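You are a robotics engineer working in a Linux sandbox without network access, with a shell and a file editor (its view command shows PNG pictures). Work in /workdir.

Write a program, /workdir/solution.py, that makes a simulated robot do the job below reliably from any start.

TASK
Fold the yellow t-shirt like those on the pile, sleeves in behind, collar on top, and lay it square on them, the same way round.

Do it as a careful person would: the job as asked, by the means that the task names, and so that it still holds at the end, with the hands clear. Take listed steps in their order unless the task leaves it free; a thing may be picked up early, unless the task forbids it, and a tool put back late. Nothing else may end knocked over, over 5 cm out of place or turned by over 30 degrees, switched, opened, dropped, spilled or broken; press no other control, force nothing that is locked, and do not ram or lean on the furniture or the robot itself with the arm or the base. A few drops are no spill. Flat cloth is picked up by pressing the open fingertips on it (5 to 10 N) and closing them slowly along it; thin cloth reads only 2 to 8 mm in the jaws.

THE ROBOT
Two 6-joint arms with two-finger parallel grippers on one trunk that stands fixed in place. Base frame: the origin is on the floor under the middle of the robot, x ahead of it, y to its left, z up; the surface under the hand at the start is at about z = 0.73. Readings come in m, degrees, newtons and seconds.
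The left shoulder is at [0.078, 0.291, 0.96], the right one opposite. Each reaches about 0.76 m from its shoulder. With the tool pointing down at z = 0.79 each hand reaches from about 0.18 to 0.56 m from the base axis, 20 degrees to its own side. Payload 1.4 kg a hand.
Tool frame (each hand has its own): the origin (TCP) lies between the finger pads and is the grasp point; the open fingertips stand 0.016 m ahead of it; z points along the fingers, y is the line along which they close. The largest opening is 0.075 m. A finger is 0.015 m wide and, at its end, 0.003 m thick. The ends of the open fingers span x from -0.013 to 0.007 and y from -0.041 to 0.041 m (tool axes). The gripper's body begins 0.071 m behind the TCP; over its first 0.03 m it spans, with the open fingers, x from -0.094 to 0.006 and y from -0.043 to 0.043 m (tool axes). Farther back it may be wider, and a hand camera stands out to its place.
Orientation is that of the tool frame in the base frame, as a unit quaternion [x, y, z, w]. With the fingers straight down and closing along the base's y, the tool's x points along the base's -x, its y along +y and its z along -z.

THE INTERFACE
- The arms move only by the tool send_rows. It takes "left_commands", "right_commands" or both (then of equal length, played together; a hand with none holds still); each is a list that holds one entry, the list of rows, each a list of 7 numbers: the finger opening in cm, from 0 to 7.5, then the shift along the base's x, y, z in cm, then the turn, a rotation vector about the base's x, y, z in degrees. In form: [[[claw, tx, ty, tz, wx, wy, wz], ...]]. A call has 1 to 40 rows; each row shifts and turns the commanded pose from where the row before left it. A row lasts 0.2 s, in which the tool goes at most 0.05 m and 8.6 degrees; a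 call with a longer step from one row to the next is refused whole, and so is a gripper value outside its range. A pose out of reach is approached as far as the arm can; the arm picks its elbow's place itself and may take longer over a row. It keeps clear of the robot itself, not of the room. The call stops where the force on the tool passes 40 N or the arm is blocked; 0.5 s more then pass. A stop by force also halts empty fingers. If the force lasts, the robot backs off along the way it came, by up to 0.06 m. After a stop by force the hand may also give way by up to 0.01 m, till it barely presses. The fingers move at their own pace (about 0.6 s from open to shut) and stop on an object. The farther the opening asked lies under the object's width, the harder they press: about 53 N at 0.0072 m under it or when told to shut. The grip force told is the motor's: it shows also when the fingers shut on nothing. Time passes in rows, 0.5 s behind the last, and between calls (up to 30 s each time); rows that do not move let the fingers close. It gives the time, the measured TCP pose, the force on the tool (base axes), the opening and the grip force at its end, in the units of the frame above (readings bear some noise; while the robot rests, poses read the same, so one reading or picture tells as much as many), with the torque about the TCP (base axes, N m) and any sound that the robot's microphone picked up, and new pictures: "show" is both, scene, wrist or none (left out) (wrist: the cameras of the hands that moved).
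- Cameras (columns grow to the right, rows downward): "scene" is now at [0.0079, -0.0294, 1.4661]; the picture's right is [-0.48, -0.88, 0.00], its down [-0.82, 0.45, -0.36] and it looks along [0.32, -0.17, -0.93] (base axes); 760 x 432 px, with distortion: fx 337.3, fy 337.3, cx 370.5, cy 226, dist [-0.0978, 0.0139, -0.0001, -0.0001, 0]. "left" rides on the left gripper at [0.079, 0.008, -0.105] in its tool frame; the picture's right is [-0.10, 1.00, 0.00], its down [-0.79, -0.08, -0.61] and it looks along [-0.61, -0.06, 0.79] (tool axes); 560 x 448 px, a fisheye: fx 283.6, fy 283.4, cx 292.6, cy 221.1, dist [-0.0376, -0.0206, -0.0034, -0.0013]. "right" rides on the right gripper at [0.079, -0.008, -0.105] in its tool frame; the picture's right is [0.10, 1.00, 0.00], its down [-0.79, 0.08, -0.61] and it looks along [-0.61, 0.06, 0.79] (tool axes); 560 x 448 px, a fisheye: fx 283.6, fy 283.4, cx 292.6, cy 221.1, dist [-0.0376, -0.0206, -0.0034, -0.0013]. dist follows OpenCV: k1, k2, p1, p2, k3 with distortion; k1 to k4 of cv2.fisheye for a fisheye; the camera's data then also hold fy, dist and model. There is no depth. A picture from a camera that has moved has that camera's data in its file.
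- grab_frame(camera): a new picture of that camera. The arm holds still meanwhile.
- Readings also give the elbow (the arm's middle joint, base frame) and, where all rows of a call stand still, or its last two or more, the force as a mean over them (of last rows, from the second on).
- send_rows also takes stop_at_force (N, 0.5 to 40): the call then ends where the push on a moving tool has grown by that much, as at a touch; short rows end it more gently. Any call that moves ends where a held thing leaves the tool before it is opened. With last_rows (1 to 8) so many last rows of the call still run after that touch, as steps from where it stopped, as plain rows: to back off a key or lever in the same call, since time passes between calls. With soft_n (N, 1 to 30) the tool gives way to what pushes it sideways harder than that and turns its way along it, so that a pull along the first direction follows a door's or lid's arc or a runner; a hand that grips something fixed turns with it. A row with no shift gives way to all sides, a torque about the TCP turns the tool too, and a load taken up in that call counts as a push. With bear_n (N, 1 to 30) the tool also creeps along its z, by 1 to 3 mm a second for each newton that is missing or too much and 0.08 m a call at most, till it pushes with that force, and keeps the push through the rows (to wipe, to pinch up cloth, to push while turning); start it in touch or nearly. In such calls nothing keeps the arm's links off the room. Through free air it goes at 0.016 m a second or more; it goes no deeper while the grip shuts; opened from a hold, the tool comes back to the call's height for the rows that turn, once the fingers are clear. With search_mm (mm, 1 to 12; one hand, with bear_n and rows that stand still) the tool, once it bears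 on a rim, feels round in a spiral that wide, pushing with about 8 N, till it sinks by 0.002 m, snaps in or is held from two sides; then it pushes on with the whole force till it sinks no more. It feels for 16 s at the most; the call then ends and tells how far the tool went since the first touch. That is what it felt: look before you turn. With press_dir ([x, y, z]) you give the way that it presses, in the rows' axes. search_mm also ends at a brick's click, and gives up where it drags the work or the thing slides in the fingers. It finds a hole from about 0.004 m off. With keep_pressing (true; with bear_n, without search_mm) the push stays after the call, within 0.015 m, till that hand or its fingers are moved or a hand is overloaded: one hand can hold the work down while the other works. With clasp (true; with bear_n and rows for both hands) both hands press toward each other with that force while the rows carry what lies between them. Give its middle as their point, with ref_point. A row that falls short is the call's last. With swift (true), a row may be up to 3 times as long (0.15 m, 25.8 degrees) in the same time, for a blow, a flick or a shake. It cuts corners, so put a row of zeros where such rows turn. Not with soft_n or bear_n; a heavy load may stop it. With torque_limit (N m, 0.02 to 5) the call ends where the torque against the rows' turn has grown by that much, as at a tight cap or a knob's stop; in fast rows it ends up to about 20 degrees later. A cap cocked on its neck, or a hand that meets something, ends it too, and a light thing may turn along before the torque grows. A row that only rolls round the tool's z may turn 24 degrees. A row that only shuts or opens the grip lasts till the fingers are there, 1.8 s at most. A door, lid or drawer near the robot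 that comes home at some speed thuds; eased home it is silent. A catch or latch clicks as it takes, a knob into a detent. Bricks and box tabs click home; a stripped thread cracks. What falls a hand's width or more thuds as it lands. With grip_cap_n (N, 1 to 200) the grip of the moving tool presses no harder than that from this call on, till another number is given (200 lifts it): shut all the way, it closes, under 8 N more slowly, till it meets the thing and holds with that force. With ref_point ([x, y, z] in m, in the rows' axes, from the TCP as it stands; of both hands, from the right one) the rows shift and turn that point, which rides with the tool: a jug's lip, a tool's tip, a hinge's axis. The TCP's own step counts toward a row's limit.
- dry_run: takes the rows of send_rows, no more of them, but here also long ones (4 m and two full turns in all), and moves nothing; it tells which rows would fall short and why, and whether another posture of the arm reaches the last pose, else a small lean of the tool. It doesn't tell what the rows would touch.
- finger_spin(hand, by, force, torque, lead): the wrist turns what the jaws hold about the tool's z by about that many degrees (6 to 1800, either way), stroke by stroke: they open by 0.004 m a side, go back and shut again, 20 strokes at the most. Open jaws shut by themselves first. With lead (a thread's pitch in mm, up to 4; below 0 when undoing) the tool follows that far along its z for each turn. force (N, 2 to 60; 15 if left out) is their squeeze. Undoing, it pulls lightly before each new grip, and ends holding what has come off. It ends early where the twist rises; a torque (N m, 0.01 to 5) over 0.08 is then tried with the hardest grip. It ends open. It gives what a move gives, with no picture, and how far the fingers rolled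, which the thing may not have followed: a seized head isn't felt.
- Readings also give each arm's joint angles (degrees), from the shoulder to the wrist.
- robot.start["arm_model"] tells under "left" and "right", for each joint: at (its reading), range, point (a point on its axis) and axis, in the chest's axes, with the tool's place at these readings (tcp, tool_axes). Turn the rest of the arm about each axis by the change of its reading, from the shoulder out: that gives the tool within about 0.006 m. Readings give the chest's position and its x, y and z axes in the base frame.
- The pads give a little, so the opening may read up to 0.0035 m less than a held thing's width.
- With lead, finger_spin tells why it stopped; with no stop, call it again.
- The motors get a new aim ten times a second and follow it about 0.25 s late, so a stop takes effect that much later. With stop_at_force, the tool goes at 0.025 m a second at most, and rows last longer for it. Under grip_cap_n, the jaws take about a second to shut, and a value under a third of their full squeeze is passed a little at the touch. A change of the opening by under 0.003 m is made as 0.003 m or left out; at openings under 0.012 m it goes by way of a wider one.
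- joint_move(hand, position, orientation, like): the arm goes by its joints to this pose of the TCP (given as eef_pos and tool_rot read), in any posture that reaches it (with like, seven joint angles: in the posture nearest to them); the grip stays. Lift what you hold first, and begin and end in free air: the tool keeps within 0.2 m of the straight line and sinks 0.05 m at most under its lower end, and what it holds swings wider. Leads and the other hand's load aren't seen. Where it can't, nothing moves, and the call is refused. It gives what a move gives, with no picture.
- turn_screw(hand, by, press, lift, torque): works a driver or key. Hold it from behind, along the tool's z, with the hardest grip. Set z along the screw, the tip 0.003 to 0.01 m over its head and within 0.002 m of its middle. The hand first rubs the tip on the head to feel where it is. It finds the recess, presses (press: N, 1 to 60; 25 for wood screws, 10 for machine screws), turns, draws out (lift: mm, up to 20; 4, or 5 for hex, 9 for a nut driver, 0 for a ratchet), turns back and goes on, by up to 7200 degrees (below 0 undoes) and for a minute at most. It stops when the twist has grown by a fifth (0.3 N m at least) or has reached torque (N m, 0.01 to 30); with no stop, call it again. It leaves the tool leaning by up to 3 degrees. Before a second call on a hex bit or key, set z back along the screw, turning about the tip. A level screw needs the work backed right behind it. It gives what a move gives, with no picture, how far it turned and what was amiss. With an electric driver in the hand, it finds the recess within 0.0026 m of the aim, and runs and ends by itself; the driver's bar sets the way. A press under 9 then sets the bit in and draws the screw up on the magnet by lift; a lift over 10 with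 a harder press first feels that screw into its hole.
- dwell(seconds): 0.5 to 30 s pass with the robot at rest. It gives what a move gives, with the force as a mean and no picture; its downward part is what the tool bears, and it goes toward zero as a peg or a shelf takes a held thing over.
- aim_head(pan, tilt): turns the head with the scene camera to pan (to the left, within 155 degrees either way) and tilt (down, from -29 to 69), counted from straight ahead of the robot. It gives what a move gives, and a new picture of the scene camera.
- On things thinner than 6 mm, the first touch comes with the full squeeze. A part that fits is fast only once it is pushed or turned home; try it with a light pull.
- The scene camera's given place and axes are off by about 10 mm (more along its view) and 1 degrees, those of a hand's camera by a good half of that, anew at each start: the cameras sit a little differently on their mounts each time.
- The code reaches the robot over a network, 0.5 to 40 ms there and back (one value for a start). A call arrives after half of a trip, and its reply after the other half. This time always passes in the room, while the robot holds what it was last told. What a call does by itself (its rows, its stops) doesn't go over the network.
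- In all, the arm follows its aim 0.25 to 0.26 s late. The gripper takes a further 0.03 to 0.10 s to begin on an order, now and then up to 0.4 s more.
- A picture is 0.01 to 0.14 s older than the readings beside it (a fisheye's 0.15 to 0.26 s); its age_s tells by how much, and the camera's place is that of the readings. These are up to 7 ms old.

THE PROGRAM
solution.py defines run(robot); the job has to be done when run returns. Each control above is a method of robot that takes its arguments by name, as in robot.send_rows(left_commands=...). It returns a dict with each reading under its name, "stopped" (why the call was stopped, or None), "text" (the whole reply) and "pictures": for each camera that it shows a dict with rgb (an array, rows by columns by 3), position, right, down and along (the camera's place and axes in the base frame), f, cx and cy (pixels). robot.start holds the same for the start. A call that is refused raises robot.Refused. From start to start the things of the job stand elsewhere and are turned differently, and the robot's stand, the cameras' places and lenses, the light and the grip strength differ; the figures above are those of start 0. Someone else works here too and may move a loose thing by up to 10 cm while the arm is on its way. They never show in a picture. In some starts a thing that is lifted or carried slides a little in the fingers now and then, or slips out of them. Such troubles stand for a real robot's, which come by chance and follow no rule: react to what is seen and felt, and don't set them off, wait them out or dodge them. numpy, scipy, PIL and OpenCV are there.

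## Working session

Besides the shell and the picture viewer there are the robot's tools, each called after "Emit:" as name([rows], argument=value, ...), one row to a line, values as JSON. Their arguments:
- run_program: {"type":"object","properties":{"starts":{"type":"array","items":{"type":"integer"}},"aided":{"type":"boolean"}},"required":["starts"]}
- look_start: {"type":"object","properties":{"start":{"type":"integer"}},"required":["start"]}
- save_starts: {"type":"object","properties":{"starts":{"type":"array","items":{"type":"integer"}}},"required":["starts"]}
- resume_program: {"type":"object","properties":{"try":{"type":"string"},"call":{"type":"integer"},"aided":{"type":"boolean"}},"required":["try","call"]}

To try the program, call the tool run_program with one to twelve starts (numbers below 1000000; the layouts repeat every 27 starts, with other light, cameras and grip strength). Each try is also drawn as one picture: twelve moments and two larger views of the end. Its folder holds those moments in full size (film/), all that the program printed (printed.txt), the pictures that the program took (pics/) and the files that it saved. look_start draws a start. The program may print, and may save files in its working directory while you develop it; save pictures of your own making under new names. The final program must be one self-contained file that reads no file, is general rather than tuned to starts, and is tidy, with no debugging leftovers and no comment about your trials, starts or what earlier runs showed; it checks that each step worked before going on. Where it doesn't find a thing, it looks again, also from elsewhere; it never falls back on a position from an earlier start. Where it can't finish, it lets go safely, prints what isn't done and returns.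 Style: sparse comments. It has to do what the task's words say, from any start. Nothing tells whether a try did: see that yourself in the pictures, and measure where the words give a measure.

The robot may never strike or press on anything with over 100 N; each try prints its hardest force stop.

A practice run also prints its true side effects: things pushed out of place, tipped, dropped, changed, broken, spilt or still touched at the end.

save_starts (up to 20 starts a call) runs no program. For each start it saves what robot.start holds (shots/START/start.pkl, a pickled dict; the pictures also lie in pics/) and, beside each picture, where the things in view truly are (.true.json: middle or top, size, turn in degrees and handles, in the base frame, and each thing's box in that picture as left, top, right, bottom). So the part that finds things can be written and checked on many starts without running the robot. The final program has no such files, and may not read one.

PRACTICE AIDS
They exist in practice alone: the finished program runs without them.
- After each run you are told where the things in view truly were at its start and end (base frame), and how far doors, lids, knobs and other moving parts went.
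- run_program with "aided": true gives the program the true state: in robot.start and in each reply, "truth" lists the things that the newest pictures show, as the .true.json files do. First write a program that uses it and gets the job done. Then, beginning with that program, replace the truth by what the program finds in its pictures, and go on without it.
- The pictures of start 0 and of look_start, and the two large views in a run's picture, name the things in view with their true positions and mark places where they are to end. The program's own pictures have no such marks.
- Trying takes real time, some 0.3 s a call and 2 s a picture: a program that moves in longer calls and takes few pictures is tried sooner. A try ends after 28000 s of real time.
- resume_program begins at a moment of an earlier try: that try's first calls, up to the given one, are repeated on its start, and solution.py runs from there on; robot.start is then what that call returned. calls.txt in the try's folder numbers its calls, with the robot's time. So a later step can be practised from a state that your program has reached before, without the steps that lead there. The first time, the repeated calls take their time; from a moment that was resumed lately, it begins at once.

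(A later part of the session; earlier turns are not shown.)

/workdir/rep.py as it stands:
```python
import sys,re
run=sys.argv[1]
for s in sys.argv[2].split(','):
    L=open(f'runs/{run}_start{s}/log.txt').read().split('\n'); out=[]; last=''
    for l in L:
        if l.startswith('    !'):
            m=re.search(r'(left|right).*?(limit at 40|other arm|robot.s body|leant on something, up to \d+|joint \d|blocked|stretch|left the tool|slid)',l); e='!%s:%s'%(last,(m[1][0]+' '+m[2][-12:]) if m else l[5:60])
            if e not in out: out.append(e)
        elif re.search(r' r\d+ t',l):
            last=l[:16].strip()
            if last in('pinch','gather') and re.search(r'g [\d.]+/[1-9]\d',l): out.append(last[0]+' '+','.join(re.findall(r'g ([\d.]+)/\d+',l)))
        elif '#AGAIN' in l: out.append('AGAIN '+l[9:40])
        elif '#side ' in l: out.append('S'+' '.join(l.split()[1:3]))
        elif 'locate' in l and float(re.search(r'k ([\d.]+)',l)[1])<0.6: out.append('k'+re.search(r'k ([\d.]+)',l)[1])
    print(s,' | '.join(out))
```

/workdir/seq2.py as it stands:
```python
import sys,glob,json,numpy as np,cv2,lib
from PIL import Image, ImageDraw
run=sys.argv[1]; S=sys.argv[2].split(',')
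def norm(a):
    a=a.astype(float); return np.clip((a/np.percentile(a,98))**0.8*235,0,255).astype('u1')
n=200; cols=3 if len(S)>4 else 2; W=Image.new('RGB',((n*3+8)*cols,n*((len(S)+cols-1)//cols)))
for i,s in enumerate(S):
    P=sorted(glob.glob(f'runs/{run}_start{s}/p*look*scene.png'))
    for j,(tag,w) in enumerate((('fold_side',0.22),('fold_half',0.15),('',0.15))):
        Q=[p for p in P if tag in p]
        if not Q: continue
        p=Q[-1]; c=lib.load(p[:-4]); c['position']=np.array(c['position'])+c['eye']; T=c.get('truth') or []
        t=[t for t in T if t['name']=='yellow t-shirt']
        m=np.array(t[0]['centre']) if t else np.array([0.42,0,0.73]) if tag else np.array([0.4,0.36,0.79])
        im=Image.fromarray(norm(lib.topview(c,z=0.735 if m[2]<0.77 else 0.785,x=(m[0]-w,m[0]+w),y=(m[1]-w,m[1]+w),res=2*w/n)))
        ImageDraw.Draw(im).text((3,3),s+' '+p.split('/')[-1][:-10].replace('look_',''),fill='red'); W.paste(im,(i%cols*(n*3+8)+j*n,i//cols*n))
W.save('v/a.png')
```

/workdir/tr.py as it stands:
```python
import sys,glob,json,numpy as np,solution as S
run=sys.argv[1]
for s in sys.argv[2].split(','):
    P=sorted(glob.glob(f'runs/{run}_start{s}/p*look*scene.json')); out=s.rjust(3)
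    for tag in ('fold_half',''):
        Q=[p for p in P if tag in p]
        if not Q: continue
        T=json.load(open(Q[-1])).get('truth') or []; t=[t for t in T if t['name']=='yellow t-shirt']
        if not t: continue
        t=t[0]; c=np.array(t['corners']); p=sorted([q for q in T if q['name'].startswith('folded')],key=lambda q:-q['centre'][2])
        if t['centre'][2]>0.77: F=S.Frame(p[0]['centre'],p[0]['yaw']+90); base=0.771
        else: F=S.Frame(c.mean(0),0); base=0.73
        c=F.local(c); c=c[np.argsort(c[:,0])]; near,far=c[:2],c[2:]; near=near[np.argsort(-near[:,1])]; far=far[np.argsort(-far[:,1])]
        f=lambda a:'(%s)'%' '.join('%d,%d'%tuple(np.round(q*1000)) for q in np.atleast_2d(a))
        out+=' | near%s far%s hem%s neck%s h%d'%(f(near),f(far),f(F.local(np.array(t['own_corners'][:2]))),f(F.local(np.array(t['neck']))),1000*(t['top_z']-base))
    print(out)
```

```bash
cd /workdir && python3 seq2.py 027 3,4,5,7,10,13,14,16,18,19,20,21; python3 tr.py 027 3,4,5,7,10,13,14,16,18,19,20,21; cp v/a.png v/a27.png; python3 seq2.py 029 27,28,29,33,35,36,39,42,44,46,49,51;  python3 tr.py 029 27,28,29,33,35,36,39,42,44,46,49,51
```

```text
  3 | near(-79,79 -99,-82) far(82,96 94,-92) hem(27,17 51,-64) neck(100,5) h37 | near(-104,44 -90,-113) far(66,109 87,-75) hem(-73,-108 42,-31) neck(91,21) h47
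  4 | near(-96,74 -81,-90) far(82,100 95,-83) hem(35,19 66,-34) neck(98,17) h38 | near(-96,91 -86,-84) far(78,97 76,-79) hem(35,40 51,-22) neck(91,23) h40
  5 | near(-100,75 -85,-81) far(87,94 97,-88) hem(44,62 56,-34) neck(101,-13) h48 | near(-91,85 -93,-84) far(81,86 86,-93) hem(43,48 44,-32) neck(88,-19) h44
  7 | near(-104,74 -77,-88) far(78,109 102,-96) hem(45,78 48,-21) neck(107,-2) h38 | near(-113,82 -96,-86) far(63,97 68,-99) hem(34,67 30,-30) neck(55,-10) h38
 10 | near(-93,57 -69,-96) far(53,106 110,-66) hem(64,76 26,24) neck(98,10) h49 | near(-88,51 -90,-92) far(32,102 87,-77) hem(61,73 -11,2) neck(35,-88) h66
 13 | near(-90,74 -86,-82) far(78,104 99,-94) hem(65,55 56,-37) neck(103,0) h40 | near(-96,77 -103,-81) far(72,92 64,-97) hem(57,48 27,-32) neck(85,-13) h40
 14 | near(-94,68 -92,-76) far(83,102 103,-94) hem(22,13 50,-39) neck(107,2) h35 | near(-52,84 -98,-100) far(72,81 95,-90) hem(14,-100 35,-42) neck(89,-6) h44
 16 | near(-85,78 -85,-78) far(83,82 88,-84) hem(6,40 76,-38) neck(88,-1) h43 | near(-89,92 -97,-67) far(83,82 77,-76) hem(11,61 55,-48) neck(84,5) h37
 18 | near(-94,68 -87,-75) far(80,102 101,-94) hem(62,42 52,-41) neck(106,9) h38 | near(-96,68 -91,-76) far(83,94 103,-86) hem(59,42 51,-47) neck(105,10) h38
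 19 | near(-92,92 -81,-70) far(98,76 76,-98) hem(30,84 33,3) neck(106,-18) h53 | near(-102,92 -56,-71) far(60,118 85,-47) hem(24,91 -5,-17) neck(76,23) h51
 20 | near(-90,74 -83,-83) far(72,104 103,-94) hem(64,50 57,-40) neck(105,2) h42 | near(-82,95 -99,-70) far(80,91 83,-77) hem(0,-37 31,-23) neck(56,-3) h44
 21 | near(-91,82 -93,-82) far(86,86 99,-85) hem(54,62 66,-43) neck(98,-9) h39 | near(-103,100 -97,-69) far(75,97 88,-63) hem(46,69 52,-17) neck(81,4) h40
 27 | near(-98,67 -91,-82) far(84,97 105,-81) hem(36,65 -7,-13) neck(105,14) h49 | near(-72,94 -101,-22) far(120,58 88,-75) hem(51,52 -34,-7) neck(115,15) h57
 28 | near(-98,85 -88,-68) far(90,82 94,-98) hem(45,69 56,-33) neck(98,-12) h44 | near(-82,76 -52,-86) far(75,109 110,-68) hem(40,81 66,-17) neck(105,18) h45
 29 | near(-109,56 -62,-96) far(66,107 106,-67) hem(49,76 42,-6) neck(93,25) h38 | near(-66,98 -74,-66) far(87,90 89,-86) hem(70,67 70,-48) neck(101,3) h48
 33 | near(-85,82 -96,-75) far(95,95 86,-103) hem(49,55 39,-72) neck(104,12) h42 | near(-60,107 -58,-63) far(84,108 95,-82) hem(51,79 56,-52) neck(108,42) h47
 35 | near(-95,60 -101,-84) far(85,105 110,-82) hem(46,40 26,-114) neck(109,24) h50 | near(-71,104 -88,-42) far(104,91 62,-91) hem(59,48 6,-87) neck(109,15) h46
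 36 | near(-87,81 -97,-83) far(87,95 97,-94) hem(68,54 25,-71) neck(103,-1) h44 | near(-78,86 -74,-82) far(80,102 96,-76) hem(72,65 38,-61) neck(106,9) h44
 39 | near(-96,82 -89,-82) far(94,90 90,-90) hem(15,91 34,-34) neck(101,4) h48 | near(-82,82 -51,-90) far(90,101 113,-76) hem(30,93 55,-25) neck(109,18) h45
 42 | near(-105,72 -90,-87) far(92,100 103,-86) hem(27,52 18,-48) neck(112,7) h48 | near(-80,79 -67,-91) far(74,102 88,-83) hem(27,57 35,-40) neck(102,13) h49
 44 | near(-82,87 -82,-77) far(100,92 64,-103) hem(43,2 23,-4) neck(109,5) h47 | near(-86,110 -45,-44) far(72,133 100,-55) hem(53,54 33,95) neck(96,54) h47
 46 | near(-93,85 -98,-70) far(108,88 82,-103) hem(1,41 -18,-6) neck(108,-8) h52 | near(-119,5 -158,-100) far(63,119 87,-75) hem(-88,-100 -114,-87) neck(93,19) h44
 49 | near(-85,76 -96,-76) far(85,96 96,-98) hem(36,15 2,-76) neck(105,-7) h53 | near(-49,112 -119,-79) far(90,101 103,-50) hem(49,24 -75,-100) neck(102,1) h54
 51 | near(-89,78 -90,-80) far(90,98 89,-96) hem(37,36 58,-42) neck(107,3) h40 | near(-75,104 -68,-65) far(73,97 95,-69) hem(51,50 63,-33) neck(108,17) h47
```

View /workdir/v/a27.png

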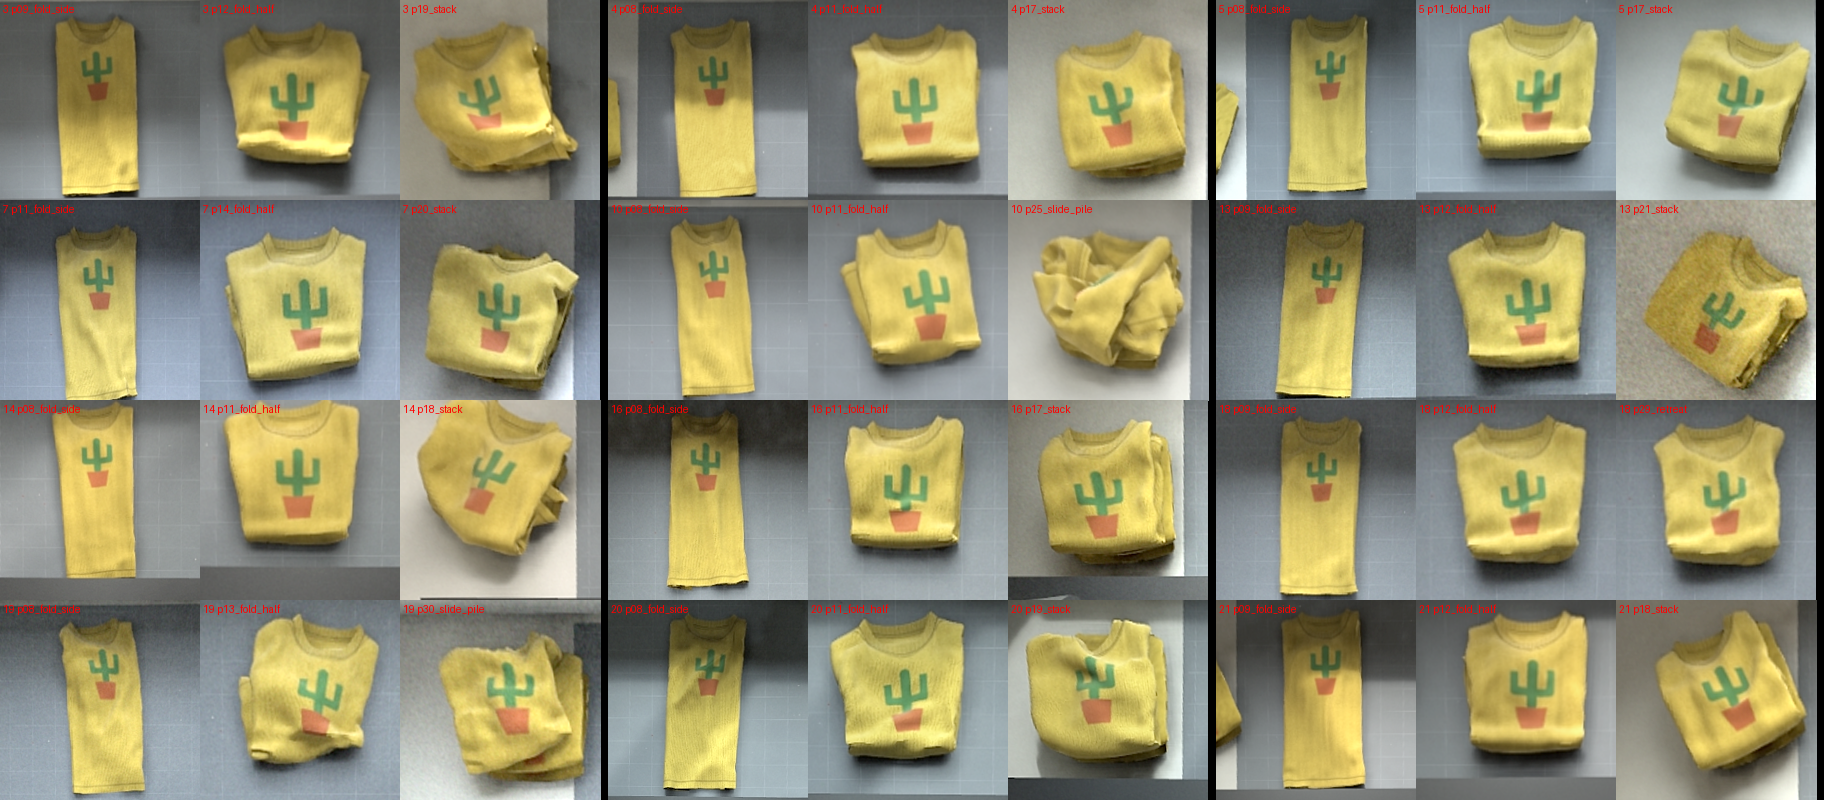

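View /workdir/v/a.png

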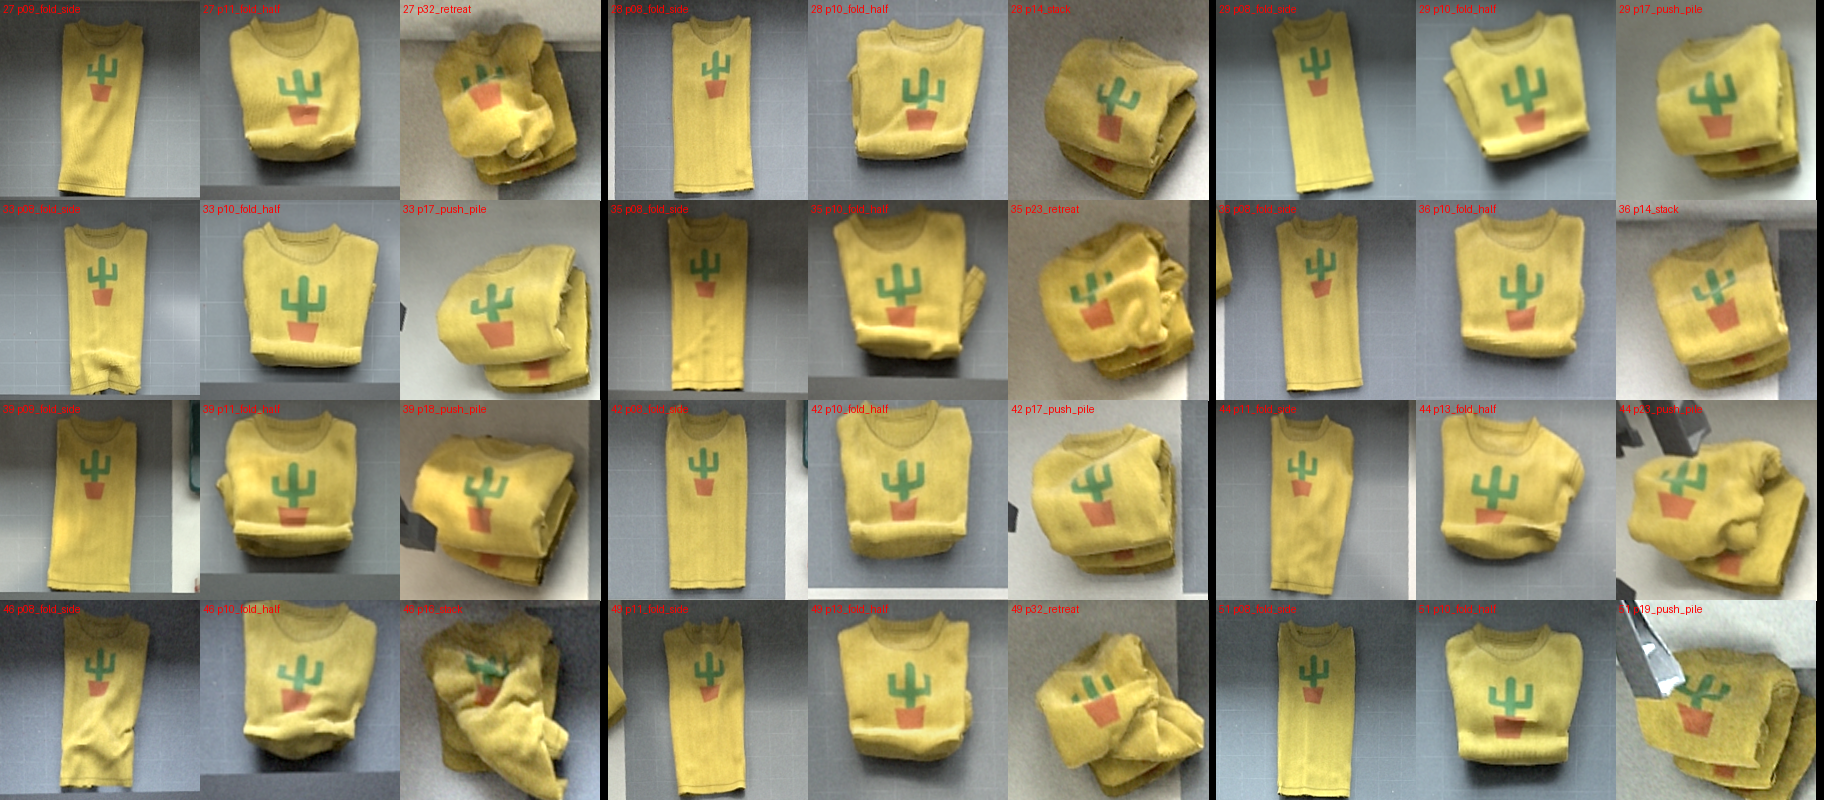

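```bash
cd /workdir && ls runs/029_start3[36]/film runs/029_start28/film runs/029_start51/film runs/027_start{4,5,16,21}/film; for s in 29_start33 29_start36 29_start28 27_start4 27_start5 27_start16 27_start21; do echo $s; grep -E '^(lift|stack|gather|fold_half|carry|lay)' runs/0$s/log.txt | awk '{print $1,$3}' | tr '\n' ' '; echo; done; python3 -c "
from PIL import Image
print(Image.open('runs/029_start33/film/00_0s.png').size)"; nproc; python3 -c "import mujoco" ; which gcc g++ cc clang; python3 -c "import numba"
```

```text
runs/027_start16/film:
00_0s.png
01_3s.png
02_18s.png
03_32s.png
04_42s.png
05_56s.png
06_70s.png
07_81s.png
08_89s.png
09_100s.png
10_110s.png
11_117s.png

runs/027_start21/film:
00_0s.png
01_4s.png
02_17s.png
03_32s.png
04_42s.png
05_56s.png
06_65s.png
07_79s.png
08_88s.png
09_103s.png
10_114s.png
11_120s.png

runs/027_start4/film:
00_0s.png
01_4s.png
02_18s.png
03_32s.png
04_40s.png
05_54s.png
06_62s.png
07_76s.png
08_85s.png
09_100s.png
10_111s.png
11_117s.png

runs/027_start5/film:
00_0s.png
01_4s.png
02_16s.png
03_30s.png
04_43s.png
05_57s.png
06_63s.png
07_77s.png
08_86s.png
09_101s.png
10_111s.png
11_118s.png

runs/029_start28/film:
00_0s.png
01_4s.png
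02_18s.png
03_32s.png
04_40s.png
05_56s.png
06_62s.png
07_74s.png
08_86s.png
09_99s.png
10_112s.png
11_119s.png

runs/029_start33/film:
00_0s.png
01_3s.png
02_27s.png
03_36s.png
04_46s.png
05_63s.png
06_79s.png
07_95s.png
08_104s.png
09_117s.png
10_140s.png
11_143s.png

runs/029_start36/film:
00_0s.png
01_3s.png
02_18s.png
03_25s.png
04_34s.png
05_51s.png
06_64s.png
07_80s.png
08_91s.png
09_96s.png
10_109s.png
11_115s.png

runs/029_start51/film:
00_0s.png
01_11s.png
02_26s.png
03_43s.png
04_57s.png
05_79s.png
06_94s.png
07_111s.png
08_121s.png
09_144s.png
10_156s.png
11_172s.png
29_start33
lift t26.6 lift t53.8 fold_half t67.0 lift t75.0 fold_half t78.9 stack t103.6 stack t105.8 gather t109.8 gather t114.6 lift t117.0 stack t124.6 stack t127.4 
29_start36
lift t25.4 lift t55.2 fold_half t68.2 lift t76.5 fold_half t80.5 stack t90.7 stack t92.5 gather t95.8 gather t100.6 lift t103.0 stack t109.2 stack t111.8 
29_start28
lift t26.2 lift t55.6 fold_half t68.6 lift t77.5 fold_half t81.5 stack t92.5 stack t95.0 gather t98.7 gather t103.4 lift t105.8 stack t112.4 stack t115.1 
27_start4
lift t26.4 lift t53.5 fold_half t66.5 lift t74.5 fold_half t76.4 fold_half t79.9 stack t89.7 stack t91.7 gather t95.0 gather t100.3 stack t103.3 stack t107.7 stack t110.7 stack t113.7 
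27_start5
lift t25.9 lift t53.9 fold_half t66.8 lift t75.4 fold_half t77.4 fold_half t80.8 stack t90.8 stack t92.7 gather t96.2 gather t101.0 stack t104.1 stack t108.4 stack t111.4 stack t114.5 
27_start16
lift t25.4 lift t52.2 fold_half t65.0 lift t73.2 fold_half t75.1 fold_half t78.7 stack t89.1 stack t90.9 gather t94.6 gather t99.6 stack t102.9 stack t107.3 stack t110.3 stack t113.7 
27_start21
lift t27.9 lift t55.8 fold_half t68.7 lift t77.2 fold_half t79.1 fold_half t82.6 stack t92.6 stack t94.7 gather t97.9 gather t103.2 stack t106.4 stack t110.4 stack t113.8 stack t116.9 
(640, 400)
2which: no gcc in (/usr/local/sbin:/usr/local/bin:/usr/sbin:/usr/bin:/sbin:/bin)
which: no g++ in (/usr/local/sbin:/usr/local/bin:/usr/sbin:/usr/bin:/sbin:/bin)
which: no cc in (/usr/local/sbin:/usr/local/bin:/usr/sbin:/usr/bin:/sbin:/bin)
which: no clang in (/usr/local/sbin:/usr/local/bin:/usr/sbin:/usr/bin:/sbin:/bin)
Traceback (most recent call last):
  File "<string>", line 1, in <module>
    import numba
ModuleNotFoundError: No module named 'numba'
```

```bash
cd /workdir && python3 -c "
from PIL import Image
F=['029_start33/film/06_79s','029_start33/film/09_117s','029_start36/film/07_80s','029_start36/film/10_109s','029_start28/film/10_112s','027_start4/film/07_76s','027_start5/film/07_77s','027_start4/film/10_111s','027_start21/film/10_114s']
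W=Image.new('RGB',(1920,1200))
for i,f in enumerate(F): W.paste(Image.open('runs/'+f+'.png'),(i%3*640,i//3*400))
W.save('v/b.png')"
```

```text
(no output)
```

View /workdir/v/b.png

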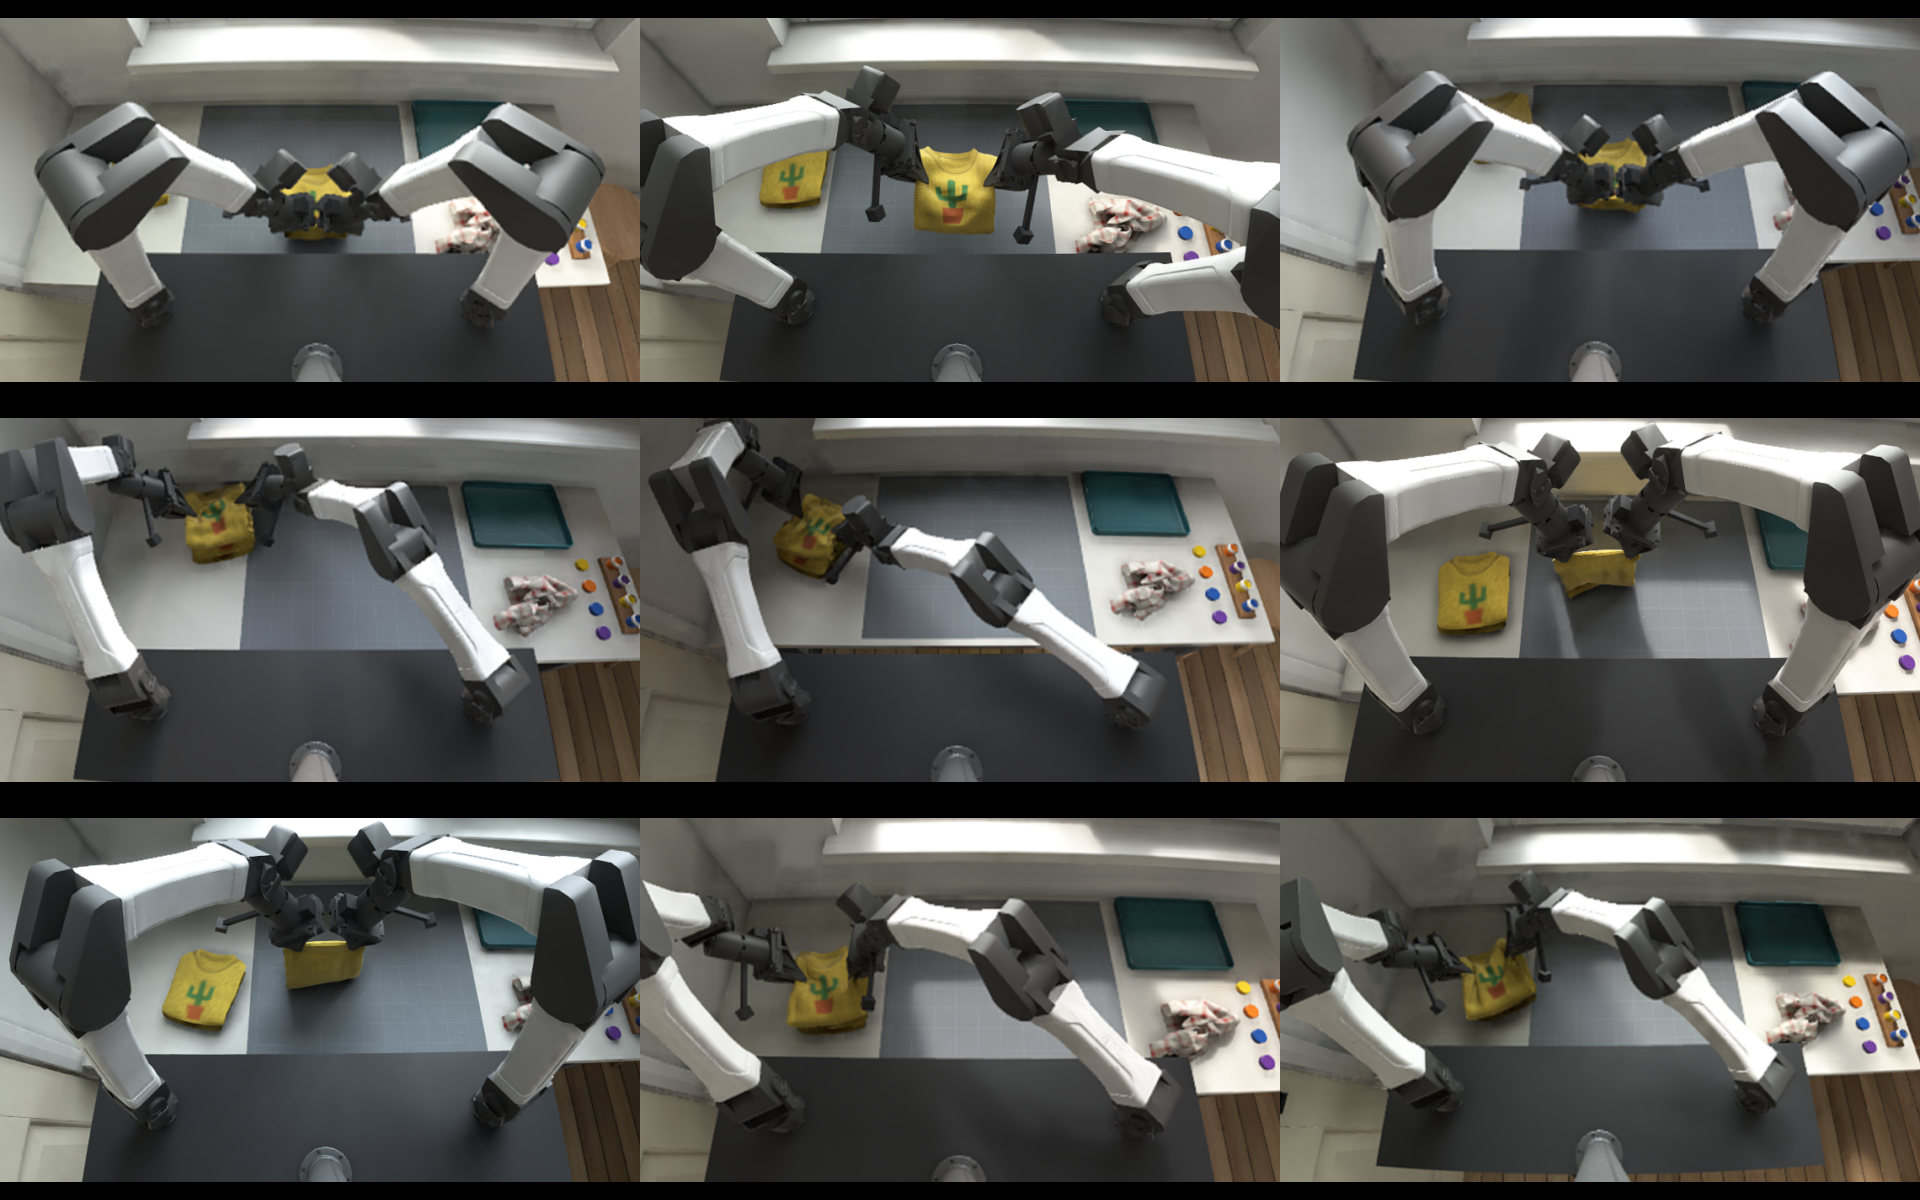

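```bash
cd /workdir && grep -n "def fold_half" -A42 src_027/4_job.py | cut -c1-200; grep -n "def stack" -A60 src_027/4_job.py | cut -c1-200; cat t17.py | head -50
```

```text
229:    def fold_half(self):
230-        """Lifts the middle of the strip and lays the chest over the lower half."""
231-        view = self.view(0.008)
232-        mark = self.find(view)
233-        mask = view.garment(mark)
234-        strip = view.straightened(mark, mask, -0.22, 0.07).moved(self.fold - PRINT)
235-        note('strip', strip.origin, strip.heading, view.sides(strip, mask, [-0.17, -0.09, 0, 0.09, 0.16]))  # DEBUG
236-        edges = dict(zip(SIDE, np.median(view.sides(strip, mask, [-0.015, 0, 0.015]), 0)))
237-
238-        def stop(u, z, apart=0.0, **options):
239-            tips = {h: strip.at(u, edges[h] + s * (apart - self.inset), z) for h, s in SIDE.items()}
240-            return Stop(tips, {h: (strip.heading - 90 * s, 28, 0) for h, s in SIDE.items()}, **options)
241-
242-        angles = self.room.postures(stop(0, 0), UPRIGHT)[0]
243-        self.arms.go(self.room.route([stop(0, 0.1, 0.07, claw=self.opening)], guess=angles) + [Stop(stop(0, 0.035).tips, angles)], 'wrist')
244-        self.correct(SIDE, view.print_layers(0.003) + [Layer(0, mask, view.height, 0.004)])
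245-        self.pinch(stop(0, 0).tips, angles, self.opening, 0.0052, self.press)
246-        x = [p[0] for p in stop(0, 0).tips.values()]
247-        ahead, lift = min(self.ahead, self.room.wall - 0.11 - max(x)), self.height
248-        behind = min(self.behind, min(x) - max(d[0] for d in self.arms.drift.values()) - 0.225)
249-        rise = [stop(0, 0.03, rows=3), stop(0.3 * ahead, 0.65 * lift, step=0.02), stop(0.7 * ahead, 0.93 * lift, step=0.02), stop(ahead, lift, step=0.02)]
250-        turning = max(ahead - self.level, 0.08 - behind)
251-        fall = [stop(turning, lift - 0.003, step=0.018), stop((turning - behind) / 2, 0.57 * lift, step=0.018), stop(-behind, 0.02, step=0.018)]
252-        note('half', ahead, turning, behind)  # DEBUG
253-        self.room.route(rise + fall, guess=angles)
254-        self.lift(rise)
255-        self.arms.go(fall[:1], 'both')  # DEBUG
256-        fall = fall[1:]  # DEBUG
257-        self.arms.go(fall)
258-        self.let_go(-strip.e * 0.008)
259-        self.look()
260-
261-    # ---- the pile
262-
263-    def carry_stop(self, frame, u, z, half, lean=35, **options):
264-        tips = {h: frame.at(u, s * half, z) for h, s in SIDE.items()}
265-        return Stop(tips, {h: (frame.heading, self.tilt[h], -s * lean) for h, s in SIDE.items()}, **options)
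266-
267-    def laying(self, pile, half, **options):
268-        return [self.carry_stop(pile, self.grip - 0.103 + u, PILE_HEIGHT + z, half, **options) for u, z in self.lay]
269-
270-    def shortfall(self, pile):
271-        """How far the pile has to come to the right for the right hand to reach over it."""
332:    def stack(self):
333-        """Takes the packet by both sides and lays it on the pile, far end first."""
334-        arms, room = self.arms, self.room
335-        room.pile, layers = self.find_pile()
336-        pile, on_mat = room.pile, dict(arms.drift)
337-        arms.go(room.route([self.carry_stop(pile, 0, PILE_HEIGHT + z, half, claw=1.5) for z, half in ((0.16, 0.07), (0.06, 0.052))], CARRYING), 'wrist')
338-        self.correct(SIDE, layers)
339-        on_pile = dict(arms.drift)
340-        arms.go(room.route([self.carry_stop(pile, -0.03, PILE_HEIGHT + 0.15, 0.07)], CARRYING))
341-        arms.drift.update(on_mat)
342-
343-        view, low = self.view(0.02), self.view(0.012)
344-        mark = self.find(view)
345-        mask = low.garment(mark)
346-        packet = low.straightened(mark, mask, -0.045, 0.06)
347-        u, v = packet.local(GRID[mask]).T
348-        packet = packet.moved((u[abs(v) < 0.06].min() + u.max()) / 2 - 0.1 + self.grip)
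349-        note('packet', packet.origin, packet.heading, low.sides(packet, mask, [-0.055, -0.03, 0, 0.03, 0.06, 0.08]), packet.local(GRID[mask]).min(0), packet.local(GRID[mask]).max(0))  # DEBUG
350-        left, right = np.median(low.sides(packet, mask, [-0.01, 0, 0.01]), 0)
351-        self.gather({'left': packet.at(0, left), 'right': packet.at(0, right)}, packet.heading, view.print_layers(0.003) + [Layer(0, mask, low.height, 0.006)])
352-        packet, half = packet.moved(0, (left + right) / 2), (left - right) / 2 - self.depth + 0.004
353-        top = min(-0.03, room.wall - 0.17 - packet.origin[0])
354-        rise = room.route([self.carry_stop(packet, min(top, 0) * 0.3, 0.04, half, 32, rows=3), self.carry_stop(packet, top * 0.7, 0.1, half, step=0.025),
355-                           self.carry_stop(packet, top, 0.19, half, step=0.025)], CARRYING)
356-        arms.go(rise, 'both')
357-
358-        start, over, turned = packet.at(top), pile.at(self.grip - 0.103 + self.lay[0][0]), pile.heading - packet.heading
359-        path = []
360-        for f in (0.33, 0.66, 1):
361-            stop = self.carry_stop(Frame(start + (over - start) * f, packet.heading + turned * f), 0, 0.19, half, step=0.025)
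362-            stop.tips = {h: p + (1 - f) * (on_pile[h] - arms.drift[h]) for h, p in stop.tips.items()}
363-            path.append(stop)
364-        arms.drift.update(on_pile)
365-        arms.go(room.route(path, CARRYING, arms.angles()))
366-        arms.go(room.route(self.laying(pile, half, step=0.015), CARRYING, arms.angles()), 'wrist')
367-        tips, angles = {h: arms.tip(h) for h in SIDE}, arms.angles()
368-
369-        def apart(v, z, **options):
370-            return Stop({h: tips[h] + pile.n * s * v + UP * z for h, s in SIDE.items()}, angles, **options)
371-
372-        arms.go([apart(0.012, 0, claw=3.0, rows=3)] + room.route([apart(0.045, 0.005, rows=3), apart(0.06, 0.06), apart(0.06, 0.13)], guess=angles))
373-        room.pile_height = 2 * PILE_HEIGHT
374-        self.look()
375-
376-    def return_pile(self):
377-        shift = self.room.pile.local(self.home.origin)[1]
378-        if shift > 0.025:
379-            view = self.view(PILE_HEIGHT + 0.02)
380-            self.wary = False
381-            self.slide_pile(self.room.pile, view.print_layers(0.004), shift)
382-
383-    # ---- the whole
384-
385-    def attempt(self, step, *args):
386-        """Where a step finds things otherwise than seen, it lets go, looks again and begins anew."""
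387-        for left in (2, 1, 0):
388-            self.wary = left == 2
389-            try:
390-                return step(*args)
391-            except Again as why:
392-                note('AGAIN', why)  # DEBUG
from t15 import *
class J(Job):
    def __init__(s,w): s.arms=type('a',(),{'drift':{h:np.array([0.008,0,0]) for h in SIDE}}); s.room=Room(s.arms.drift,w,Frame((0,0),0)); s.home=None; s.mark=Frame((0.4,0),0)
    def cloth(s,h): return np.array([[0],[0.09]])
S.note=lambda *a:None
def f(n):
    p,s,T=layout(n); P=Frame(p[0]['centre'],p[0]['yaw']+90); j=J(wall_of(T)); j.mark=Frame((0.4,min(0,P.origin[1]-0.29)),0); q=j.reachable_place(P)
    return '%2d (%.3f %.3f) %d e%d -> d %.3f turn %d e%d tilt %s'%(n,*P.origin[:2],P.heading,j.effort(P)[0],q.distance(P),q.heading-P.heading,j.effort(q)[0],[round(v) for v in j.effort(q)[1].values()])
print(*Pool(2).map(f,range(27)),sep='\n')
```

```bash
cd /workdir && python3 rep.py 029 27,28,29,33,35,36,39,42,44,46,49,51; python3 fl.py 029 27,28,29,33,35,36,39,42,44,46,49,51; python3 fl.py 027 3,4,5,7,10,13,14,16,18,19,20,21
```

```text
27 S1 right | p 3.7 | p 3.7 | S-1 left | p 3.7 | p 6.5,4.0 | p 4.3 | p 4.3 | !gather:r limit at 40 | g 7.4,2.8 | AGAIN the fingers do not take the fol | g 6.8,4.0 | AGAIN the fingers do not take the fol | g 7.7,4.0 | AGAIN the fingers do not take the fol | g 8.7,6.2 | AGAIN no print is seen on the pile | AGAIN no print is seen on the pile | AGAIN no print is seen on the pile | AGAIN no print is seen on the pile
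28 S1 right | p 3.4 | S-1 left | p 3.6 | p 8.4,7.0 | g 8.6,7.4
29 S-1 left | p 4.5 | p 3.8 | S1 right | p 4.8 | p 3.8 | p 7.0,6.4 | g 7.0,7.0
33 S-1 left | p 3.6 | S1 right | p 3.4 | p 3.6 | p 7.1,7.8 | g 6.9,6.9
35 S-1 left | p 4.3 | S1 right | p 3.8 | p 3.8 | p 8.1,3.8 | p 6.5 | !gather:r limit at 40 | g 7.6,3.5 | g 4.3 | AGAIN the fingers do not take the fol | g 6.5,3.5 | g 3.5 | AGAIN no print is seen on the pile | AGAIN no print is seen on the pile | AGAIN no print is seen on the pile | AGAIN no print is seen on the pile
36 S1 right | p 4.2 | p 3.9 | S-1 left | p 3.6 | p 7.3,7.0 | g 6.2,5.7
39 S-1 left | p 4.3 | p 3.2 | S1 right | p 3.7 | p 3.5 | p 7.0,7.5 | g 7.3,7.7
42 S-1 left | p 4.3 | p 4.0 | S1 right | p 4.0 | p 7.9,7.0
44 S-1 left | p 3.2 | S1 right | p 3.8 | p 2.6 | !pinch:r limit at 40 | AGAIN an arm is held up on its way | S1 right | p 3.8 | p 3.5 | p 6.4,2.9 | p 2.9 | g 5.4,4.5 | g 8.0,4.8 | g 2.2 | g 1.9 | !gather:r limit at 40 | AGAIN the fingers do not take the fol | g 4.8,6.4 | g 8.3,7.0
46 S-1 left | p 1.8 | p 5.3 | S1 right | p 5.0 | p 6.2,5.3 | p 4.1 | p 5.5 | g 3.7,3.6 | !gather: stopped in row 17 (right hand): the force on the tool  | g 2.7,7.0 | g 3.1 | g 3.3
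49 S1 right | p 4.1 | S-1 left | !fold_side:l stretch | AGAIN an arm is held up on its way | S-1 left | p 4.9 | p 3.8 | p 7.5,6.7 | g 7.2,3.5 | !gather:r limit at 40 | g 3.5 | AGAIN the fingers do not take the fol | g 7.2,3.2 | g 3.5 | AGAIN the fingers do not take the fol | g 7.8,3.5 | g 3.5 | AGAIN the fingers do not take the fol | g 7.8,3.5 | g 3.2 | g 3.2 | AGAIN no print is seen on the pile | AGAIN no print is seen on the pile | AGAIN no print is seen on the pile | AGAIN no print is seen on the pile
51 S-1 left | p 3.0 | S1 right | p 3.8 | p 4.2 | p 6.8,7.2 | !gather:r limit at 40 | g 6.5,8.0
 27  1 n055 f342 | hem L   6,  28 R   3,-149 slv L 287, -14 R 310,-229 h21 | hem L   1,  21 R  14,   3 slv L 276,  -5 R 310,  31 h32 w 144 170 nk 371 0
 28  1 n028 f350 | hem L   7,  38 R   2,-150 slv L 306, -40 R 309,-231 h22 | hem L  -1,  44 R  -1, -22 slv L 294, -35 R 266, -69 h26 w 176 166 nk 373 -11
 29 -1 n030 f350 | hem L   1, 150 R   3, -24 slv L 308, 230 R 296,  15 h18 | hem L  -4,  26 R   0, -27 slv L 291, -22 R 288,   7 h24 w 170 162 nk 374 0
 33 -1 n065 f349 | hem L   5, 149 R  17, -35 slv L 313, 229 R 309,  21 h30 | hem L  -3,  14 R   7, -52 slv L 280,  28 R 290,  17 h31 w 140 178 nk 370 14
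 35 -1 n049 f340 | hem L   2, 150 R   9, -18 slv L 308, 230 R 307,  22 h19 | hem L  -5,  16 R   3, -21 slv L 291, -27 R 298,  20 h24 w 156 170 nk 375 11
 36  1 n028 f338 | hem L   2,  42 R   3,-149 slv L 298, -23 R 310,-231 h31 | hem L  -6,  37 R   2, -18 slv L 288, -21 R 292,   5 h26 w 166 172 nk 368 -6
 39 -1 n047 f335 | hem L   5, 148 R   7, -21 slv L 312, 227 R 300,  34 h24 | hem L  -4,  42 R   0, -33 slv L 284, -17 R 288,  21 h24 w 180 172 nk 374 0
 42 -1 n028 f350 | hem L   3, 149 R  10, -26 slv L 310, 231 R 307,  45 h22 | hem L   1,  22 R   2, -32 slv L 300, -30 R 295,  34 h32 w 164 156 nk 377 10
 44 -1 n028 f350 | hem L  14, 145 R  25, -24 slv L 312, 225 R 305,   9 h26 | hem L  14, -14 R  15, -13 slv L 301,  31 R 292,   3 h32 w 134 174 nk 378 16
 46 -1 n044 f339 | hem L   5, 149 R  38,  22 slv L 312, 232 R 313,  35 h27 | hem L  -4,  10 R  38, -35 slv L 284,  -3 R 300,  27 h37 w 158 182 nk 368 5
 49  1 n028 f346 | hem L   3,  37 R   3,-149 slv L 306, -19 R 310,-230 h24 | hem L  -4,  26 R  15,   4 slv L 292, -29 R 297, -27 h28 w 146 164 nk 371 -11
 51 -1 n028 f350 | hem L   5, 148 R  14, -21 slv L 313, 231 R 298,  28 h24 | hem L  -2,  18 R   2, -22 slv L 296,  -4 R 291,  29 h27 w 156 155 nk 372 5
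  3  1 n030 f336 | hem L   1,  25 R   2,-150 slv L 300, -56 R 309,-230 h21 | hem L  -3,  37 R   7, -42 slv L 290, -49 R 299,  18 h24 w 166 160 nk 372 -3
  4  1 n053 f335 | hem L  13,  18 R   2,-150 slv L 291, -48 R 308,-228 h21 | hem L  -1,  30 R   3, -15 slv L 292, -46 R 297,  -5 h25 w 168 168 nk 372 -1
  5  1 n034 f350 | hem L   5,  38 R   6,-148 slv L 294, -23 R 306,-229 h24 | hem L  -4,  43 R  -3, -28 slv L 284, -19 R 300,  25 h27 w 174 160 nk 371 -8
  7  1 n028 f350 | hem L   5,  43 R   3,-149 slv L 294, -45 R 310,-230 h23 | hem L  -8,  34 R   9, -20 slv L 288,  13 R 297,   3 h30 w 152 168 nk 368 2
 10  1 n028 f332 | hem L   5,  27 R   3,-149 slv L 296, -24 R 311,-231 h28 | hem L  -2,  31 R  13,  -5 slv L 280, -28 R 291, -73 h34 w 156 140 nk 376 -4
 13  1 n054 f350 | hem L   5,  36 R   3,-149 slv L 302, -39 R 311,-231 h24 | hem L  -3,  38 R   3,  -5 slv L 295, -38 R 304,  29 h26 w 164 156 nk 375 -6
 14  1 n054 f350 | hem L   7,  20 R   2,-150 slv L 303, -12 R 308,-231 h26 | hem L   0,  18 R  13,  -4 slv L 296, -11 R 300,  14 h25 w 148 176 nk 374 -3
 16  1 n028 f330 | hem L   1,  36 R   3,-149 slv L 288, -45 R 311,-231 h22 | hem L -10,  48 R  -3, -35 slv L 270,  24 R 288, -15 h31 w 178 138 nk 368 -3
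 18  1 n028 f346 | hem L   3,  26 R   4,-149 slv L 276, -21 R 311,-232 h21 | hem L  -3,  33 R   4, -32 slv L 265,  -6 R 305,  43 h24 w 166 170 nk 376 1
 19 -1 n028 f336 | hem L  11, 146 R  13,   4 slv L 293, 218 R 308,  18 h27 | hem L   8,  20 R  20, -56 slv L 279, -23 R 293,   9 h43 w 156 130 nk 364 20
 20  1 n044 f336 | hem L   2,  33 R   4,-149 slv L 282, -40 R 311,-232 h22 | hem L  -5,  34 R  24,  -7 slv L 272, -33 R 303,  29 h27 w 158 160 nk 371 -4
 21  1 n044 f336 | hem L   7,  36 R   5,-149 slv L 297, -30 R 313,-231 h21 | hem L  -4,  48 R   4, -27 slv L 287, -35 R 290,   9 h25 w 176 168 nk 374 -11
```

```bash
cd /workdir && sed -n 8,16p src_027/4_job.py; for s in 3 4 5 7 13 14 16 20 21; do head -1 runs/027_start$s/log.txt; grep '#half' runs/027_start$s/log.txt; done; ls runs/027_start4/*.png; python3 -c "
from PIL import Image
import glob
W=Image.new('RGB',(560*4*3//4,448*4*3//4))
k=0
for s in (3,4,5,14,16,20,21,7):
    for h in ('left','right'):
        P=sorted(glob.glob(f'runs/027_start{s}/p*_fold_half_{h}.png'))
        W.paste(Image.open(P[-1]).resize((420,336)),(k%4*420,k//4*336)); k+=1
W.save('v/b.png')"
```

```text
class Job:
    crease = {'far': 0.074, 'near': 0.087}
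    fold, grip, depth = 0.18, 0.135, 0.04
    ahead, height, level, behind = 0.11, 0.15, 0.12, 0.12
    inset, opening, press = 0.013, 5.5, 8
    lay = ((-0.09, 0.15), (-0.065, 0.11), (-0.035, 0.07), (-0.01, 0.035), (0, 0.016))
    own, most = 'near', 64

variant {'own': 'far', 'crease': {'far': 0.083, 'near': 0.076}, 'inset': 0.012, 'opening': 5.5}
  #half 0.110 -0.010 0.120
variant {'inset': 0.012, 'opening': 5.5, 'grip': 0.112, 'lay': ((-0.04, 0.15), (-0.03, 0.1), (-0.012, 0.05), (0, 0.016))}
  #half 0.110 -0.010 0.120
variant {'inset': 0.022, 'opening': 6.5, 'grip': 0.112, 'lay': ((-0.04, 0.15), (-0.03, 0.1), (-0.012, 0.05), (0, 0.016))}
  #half 0.110 -0.010 0.120
variant {'inset': 0.012, 'opening': 4.0, 'press': 11, 'grip': 0.112, 'lay': ((-0.04, 0.15), (-0.03, 0.1), (-0.012, 0.05), (0, 0.016))}
  #half 0.110 -0.010 0.120
variant {'inset': 0.012, 'opening': 4.0, 'press': 11, 'grip': 0.112, 'lay': ((-0.04, 0.15), (-0.03, 0.1), (-0.012, 0.05), (0, 0.016))}
  #half 0.110 -0.010 0.120
variant {'inset': 0.012, 'opening': 4.0, 'press': 11}
  #half 0.110 -0.010 0.120
variant {'own': 'far', 'crease': {'far': 0.083, 'near': 0.076}, 'inset': 0.022, 'opening': 6.5, 'grip': 0.112, 'lay': ((-0.04, 0.15), (-0.03, 0.1), (-0.012, 0.05), (0, 0.016))}
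  #half 0.110 -0.010 0.120
variant {'inset': 0.012, 'opening': 5.5}
  #half 0.110 -0.010 0.120
variant {'inset': 0.022, 'opening': 6.5}
  #half 0.110 -0.010 0.120
runs/027_start4/film.png
runs/027_start4/p01_look_survey_scene.png
runs/027_start4/p02_calibrate_left.png
runs/027_start4/p02_calibrate_right.png
runs/027_start4/p03_fold_side_left.png
runs/027_start4/p03_fold_side_right.png
runs/027_start4/p04_fold_side_left.png
runs/027_start4/p04_fold_side_right.png
runs/027_start4/p05_look_fold_side_scene.png
runs/027_start4/p06_fold_side_left.png
runs/027_start4/p06_fold_side_right.png
runs/027_start4/p07_fold_side_left.png
runs/027_start4/p07_fold_side_right.png
runs/027_start4/p08_look_fold_side_scene.png
runs/027_start4/p09_fold_half_left.png
runs/027_start4/p09_fold_half_right.png
runs/027_start4/p10_fold_half_left.png
runs/027_start4/p10_fold_half_right.png
runs/027_start4/p10_fold_half_scene.png
runs/027_start4/p11_look_fold_half_scene.png
runs/027_start4/p12_stack_left.png
runs/027_start4/p12_stack_right.png
runs/027_start4/p13_gather_left.png
runs/027_start4/p13_gather_right.png
runs/027_start4/p14_gather_left.png
runs/027_start4/p14_gather_right.png
runs/027_start4/p15_stack_left.png
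runs/027_start4/p15_stack_right.png
runs/027_start4/p15_stack_scene.png
runs/027_start4/p16_stack_left.png
runs/027_start4/p16_stack_right.png
runs/027_start4/p17_look_stack_scene.png
```

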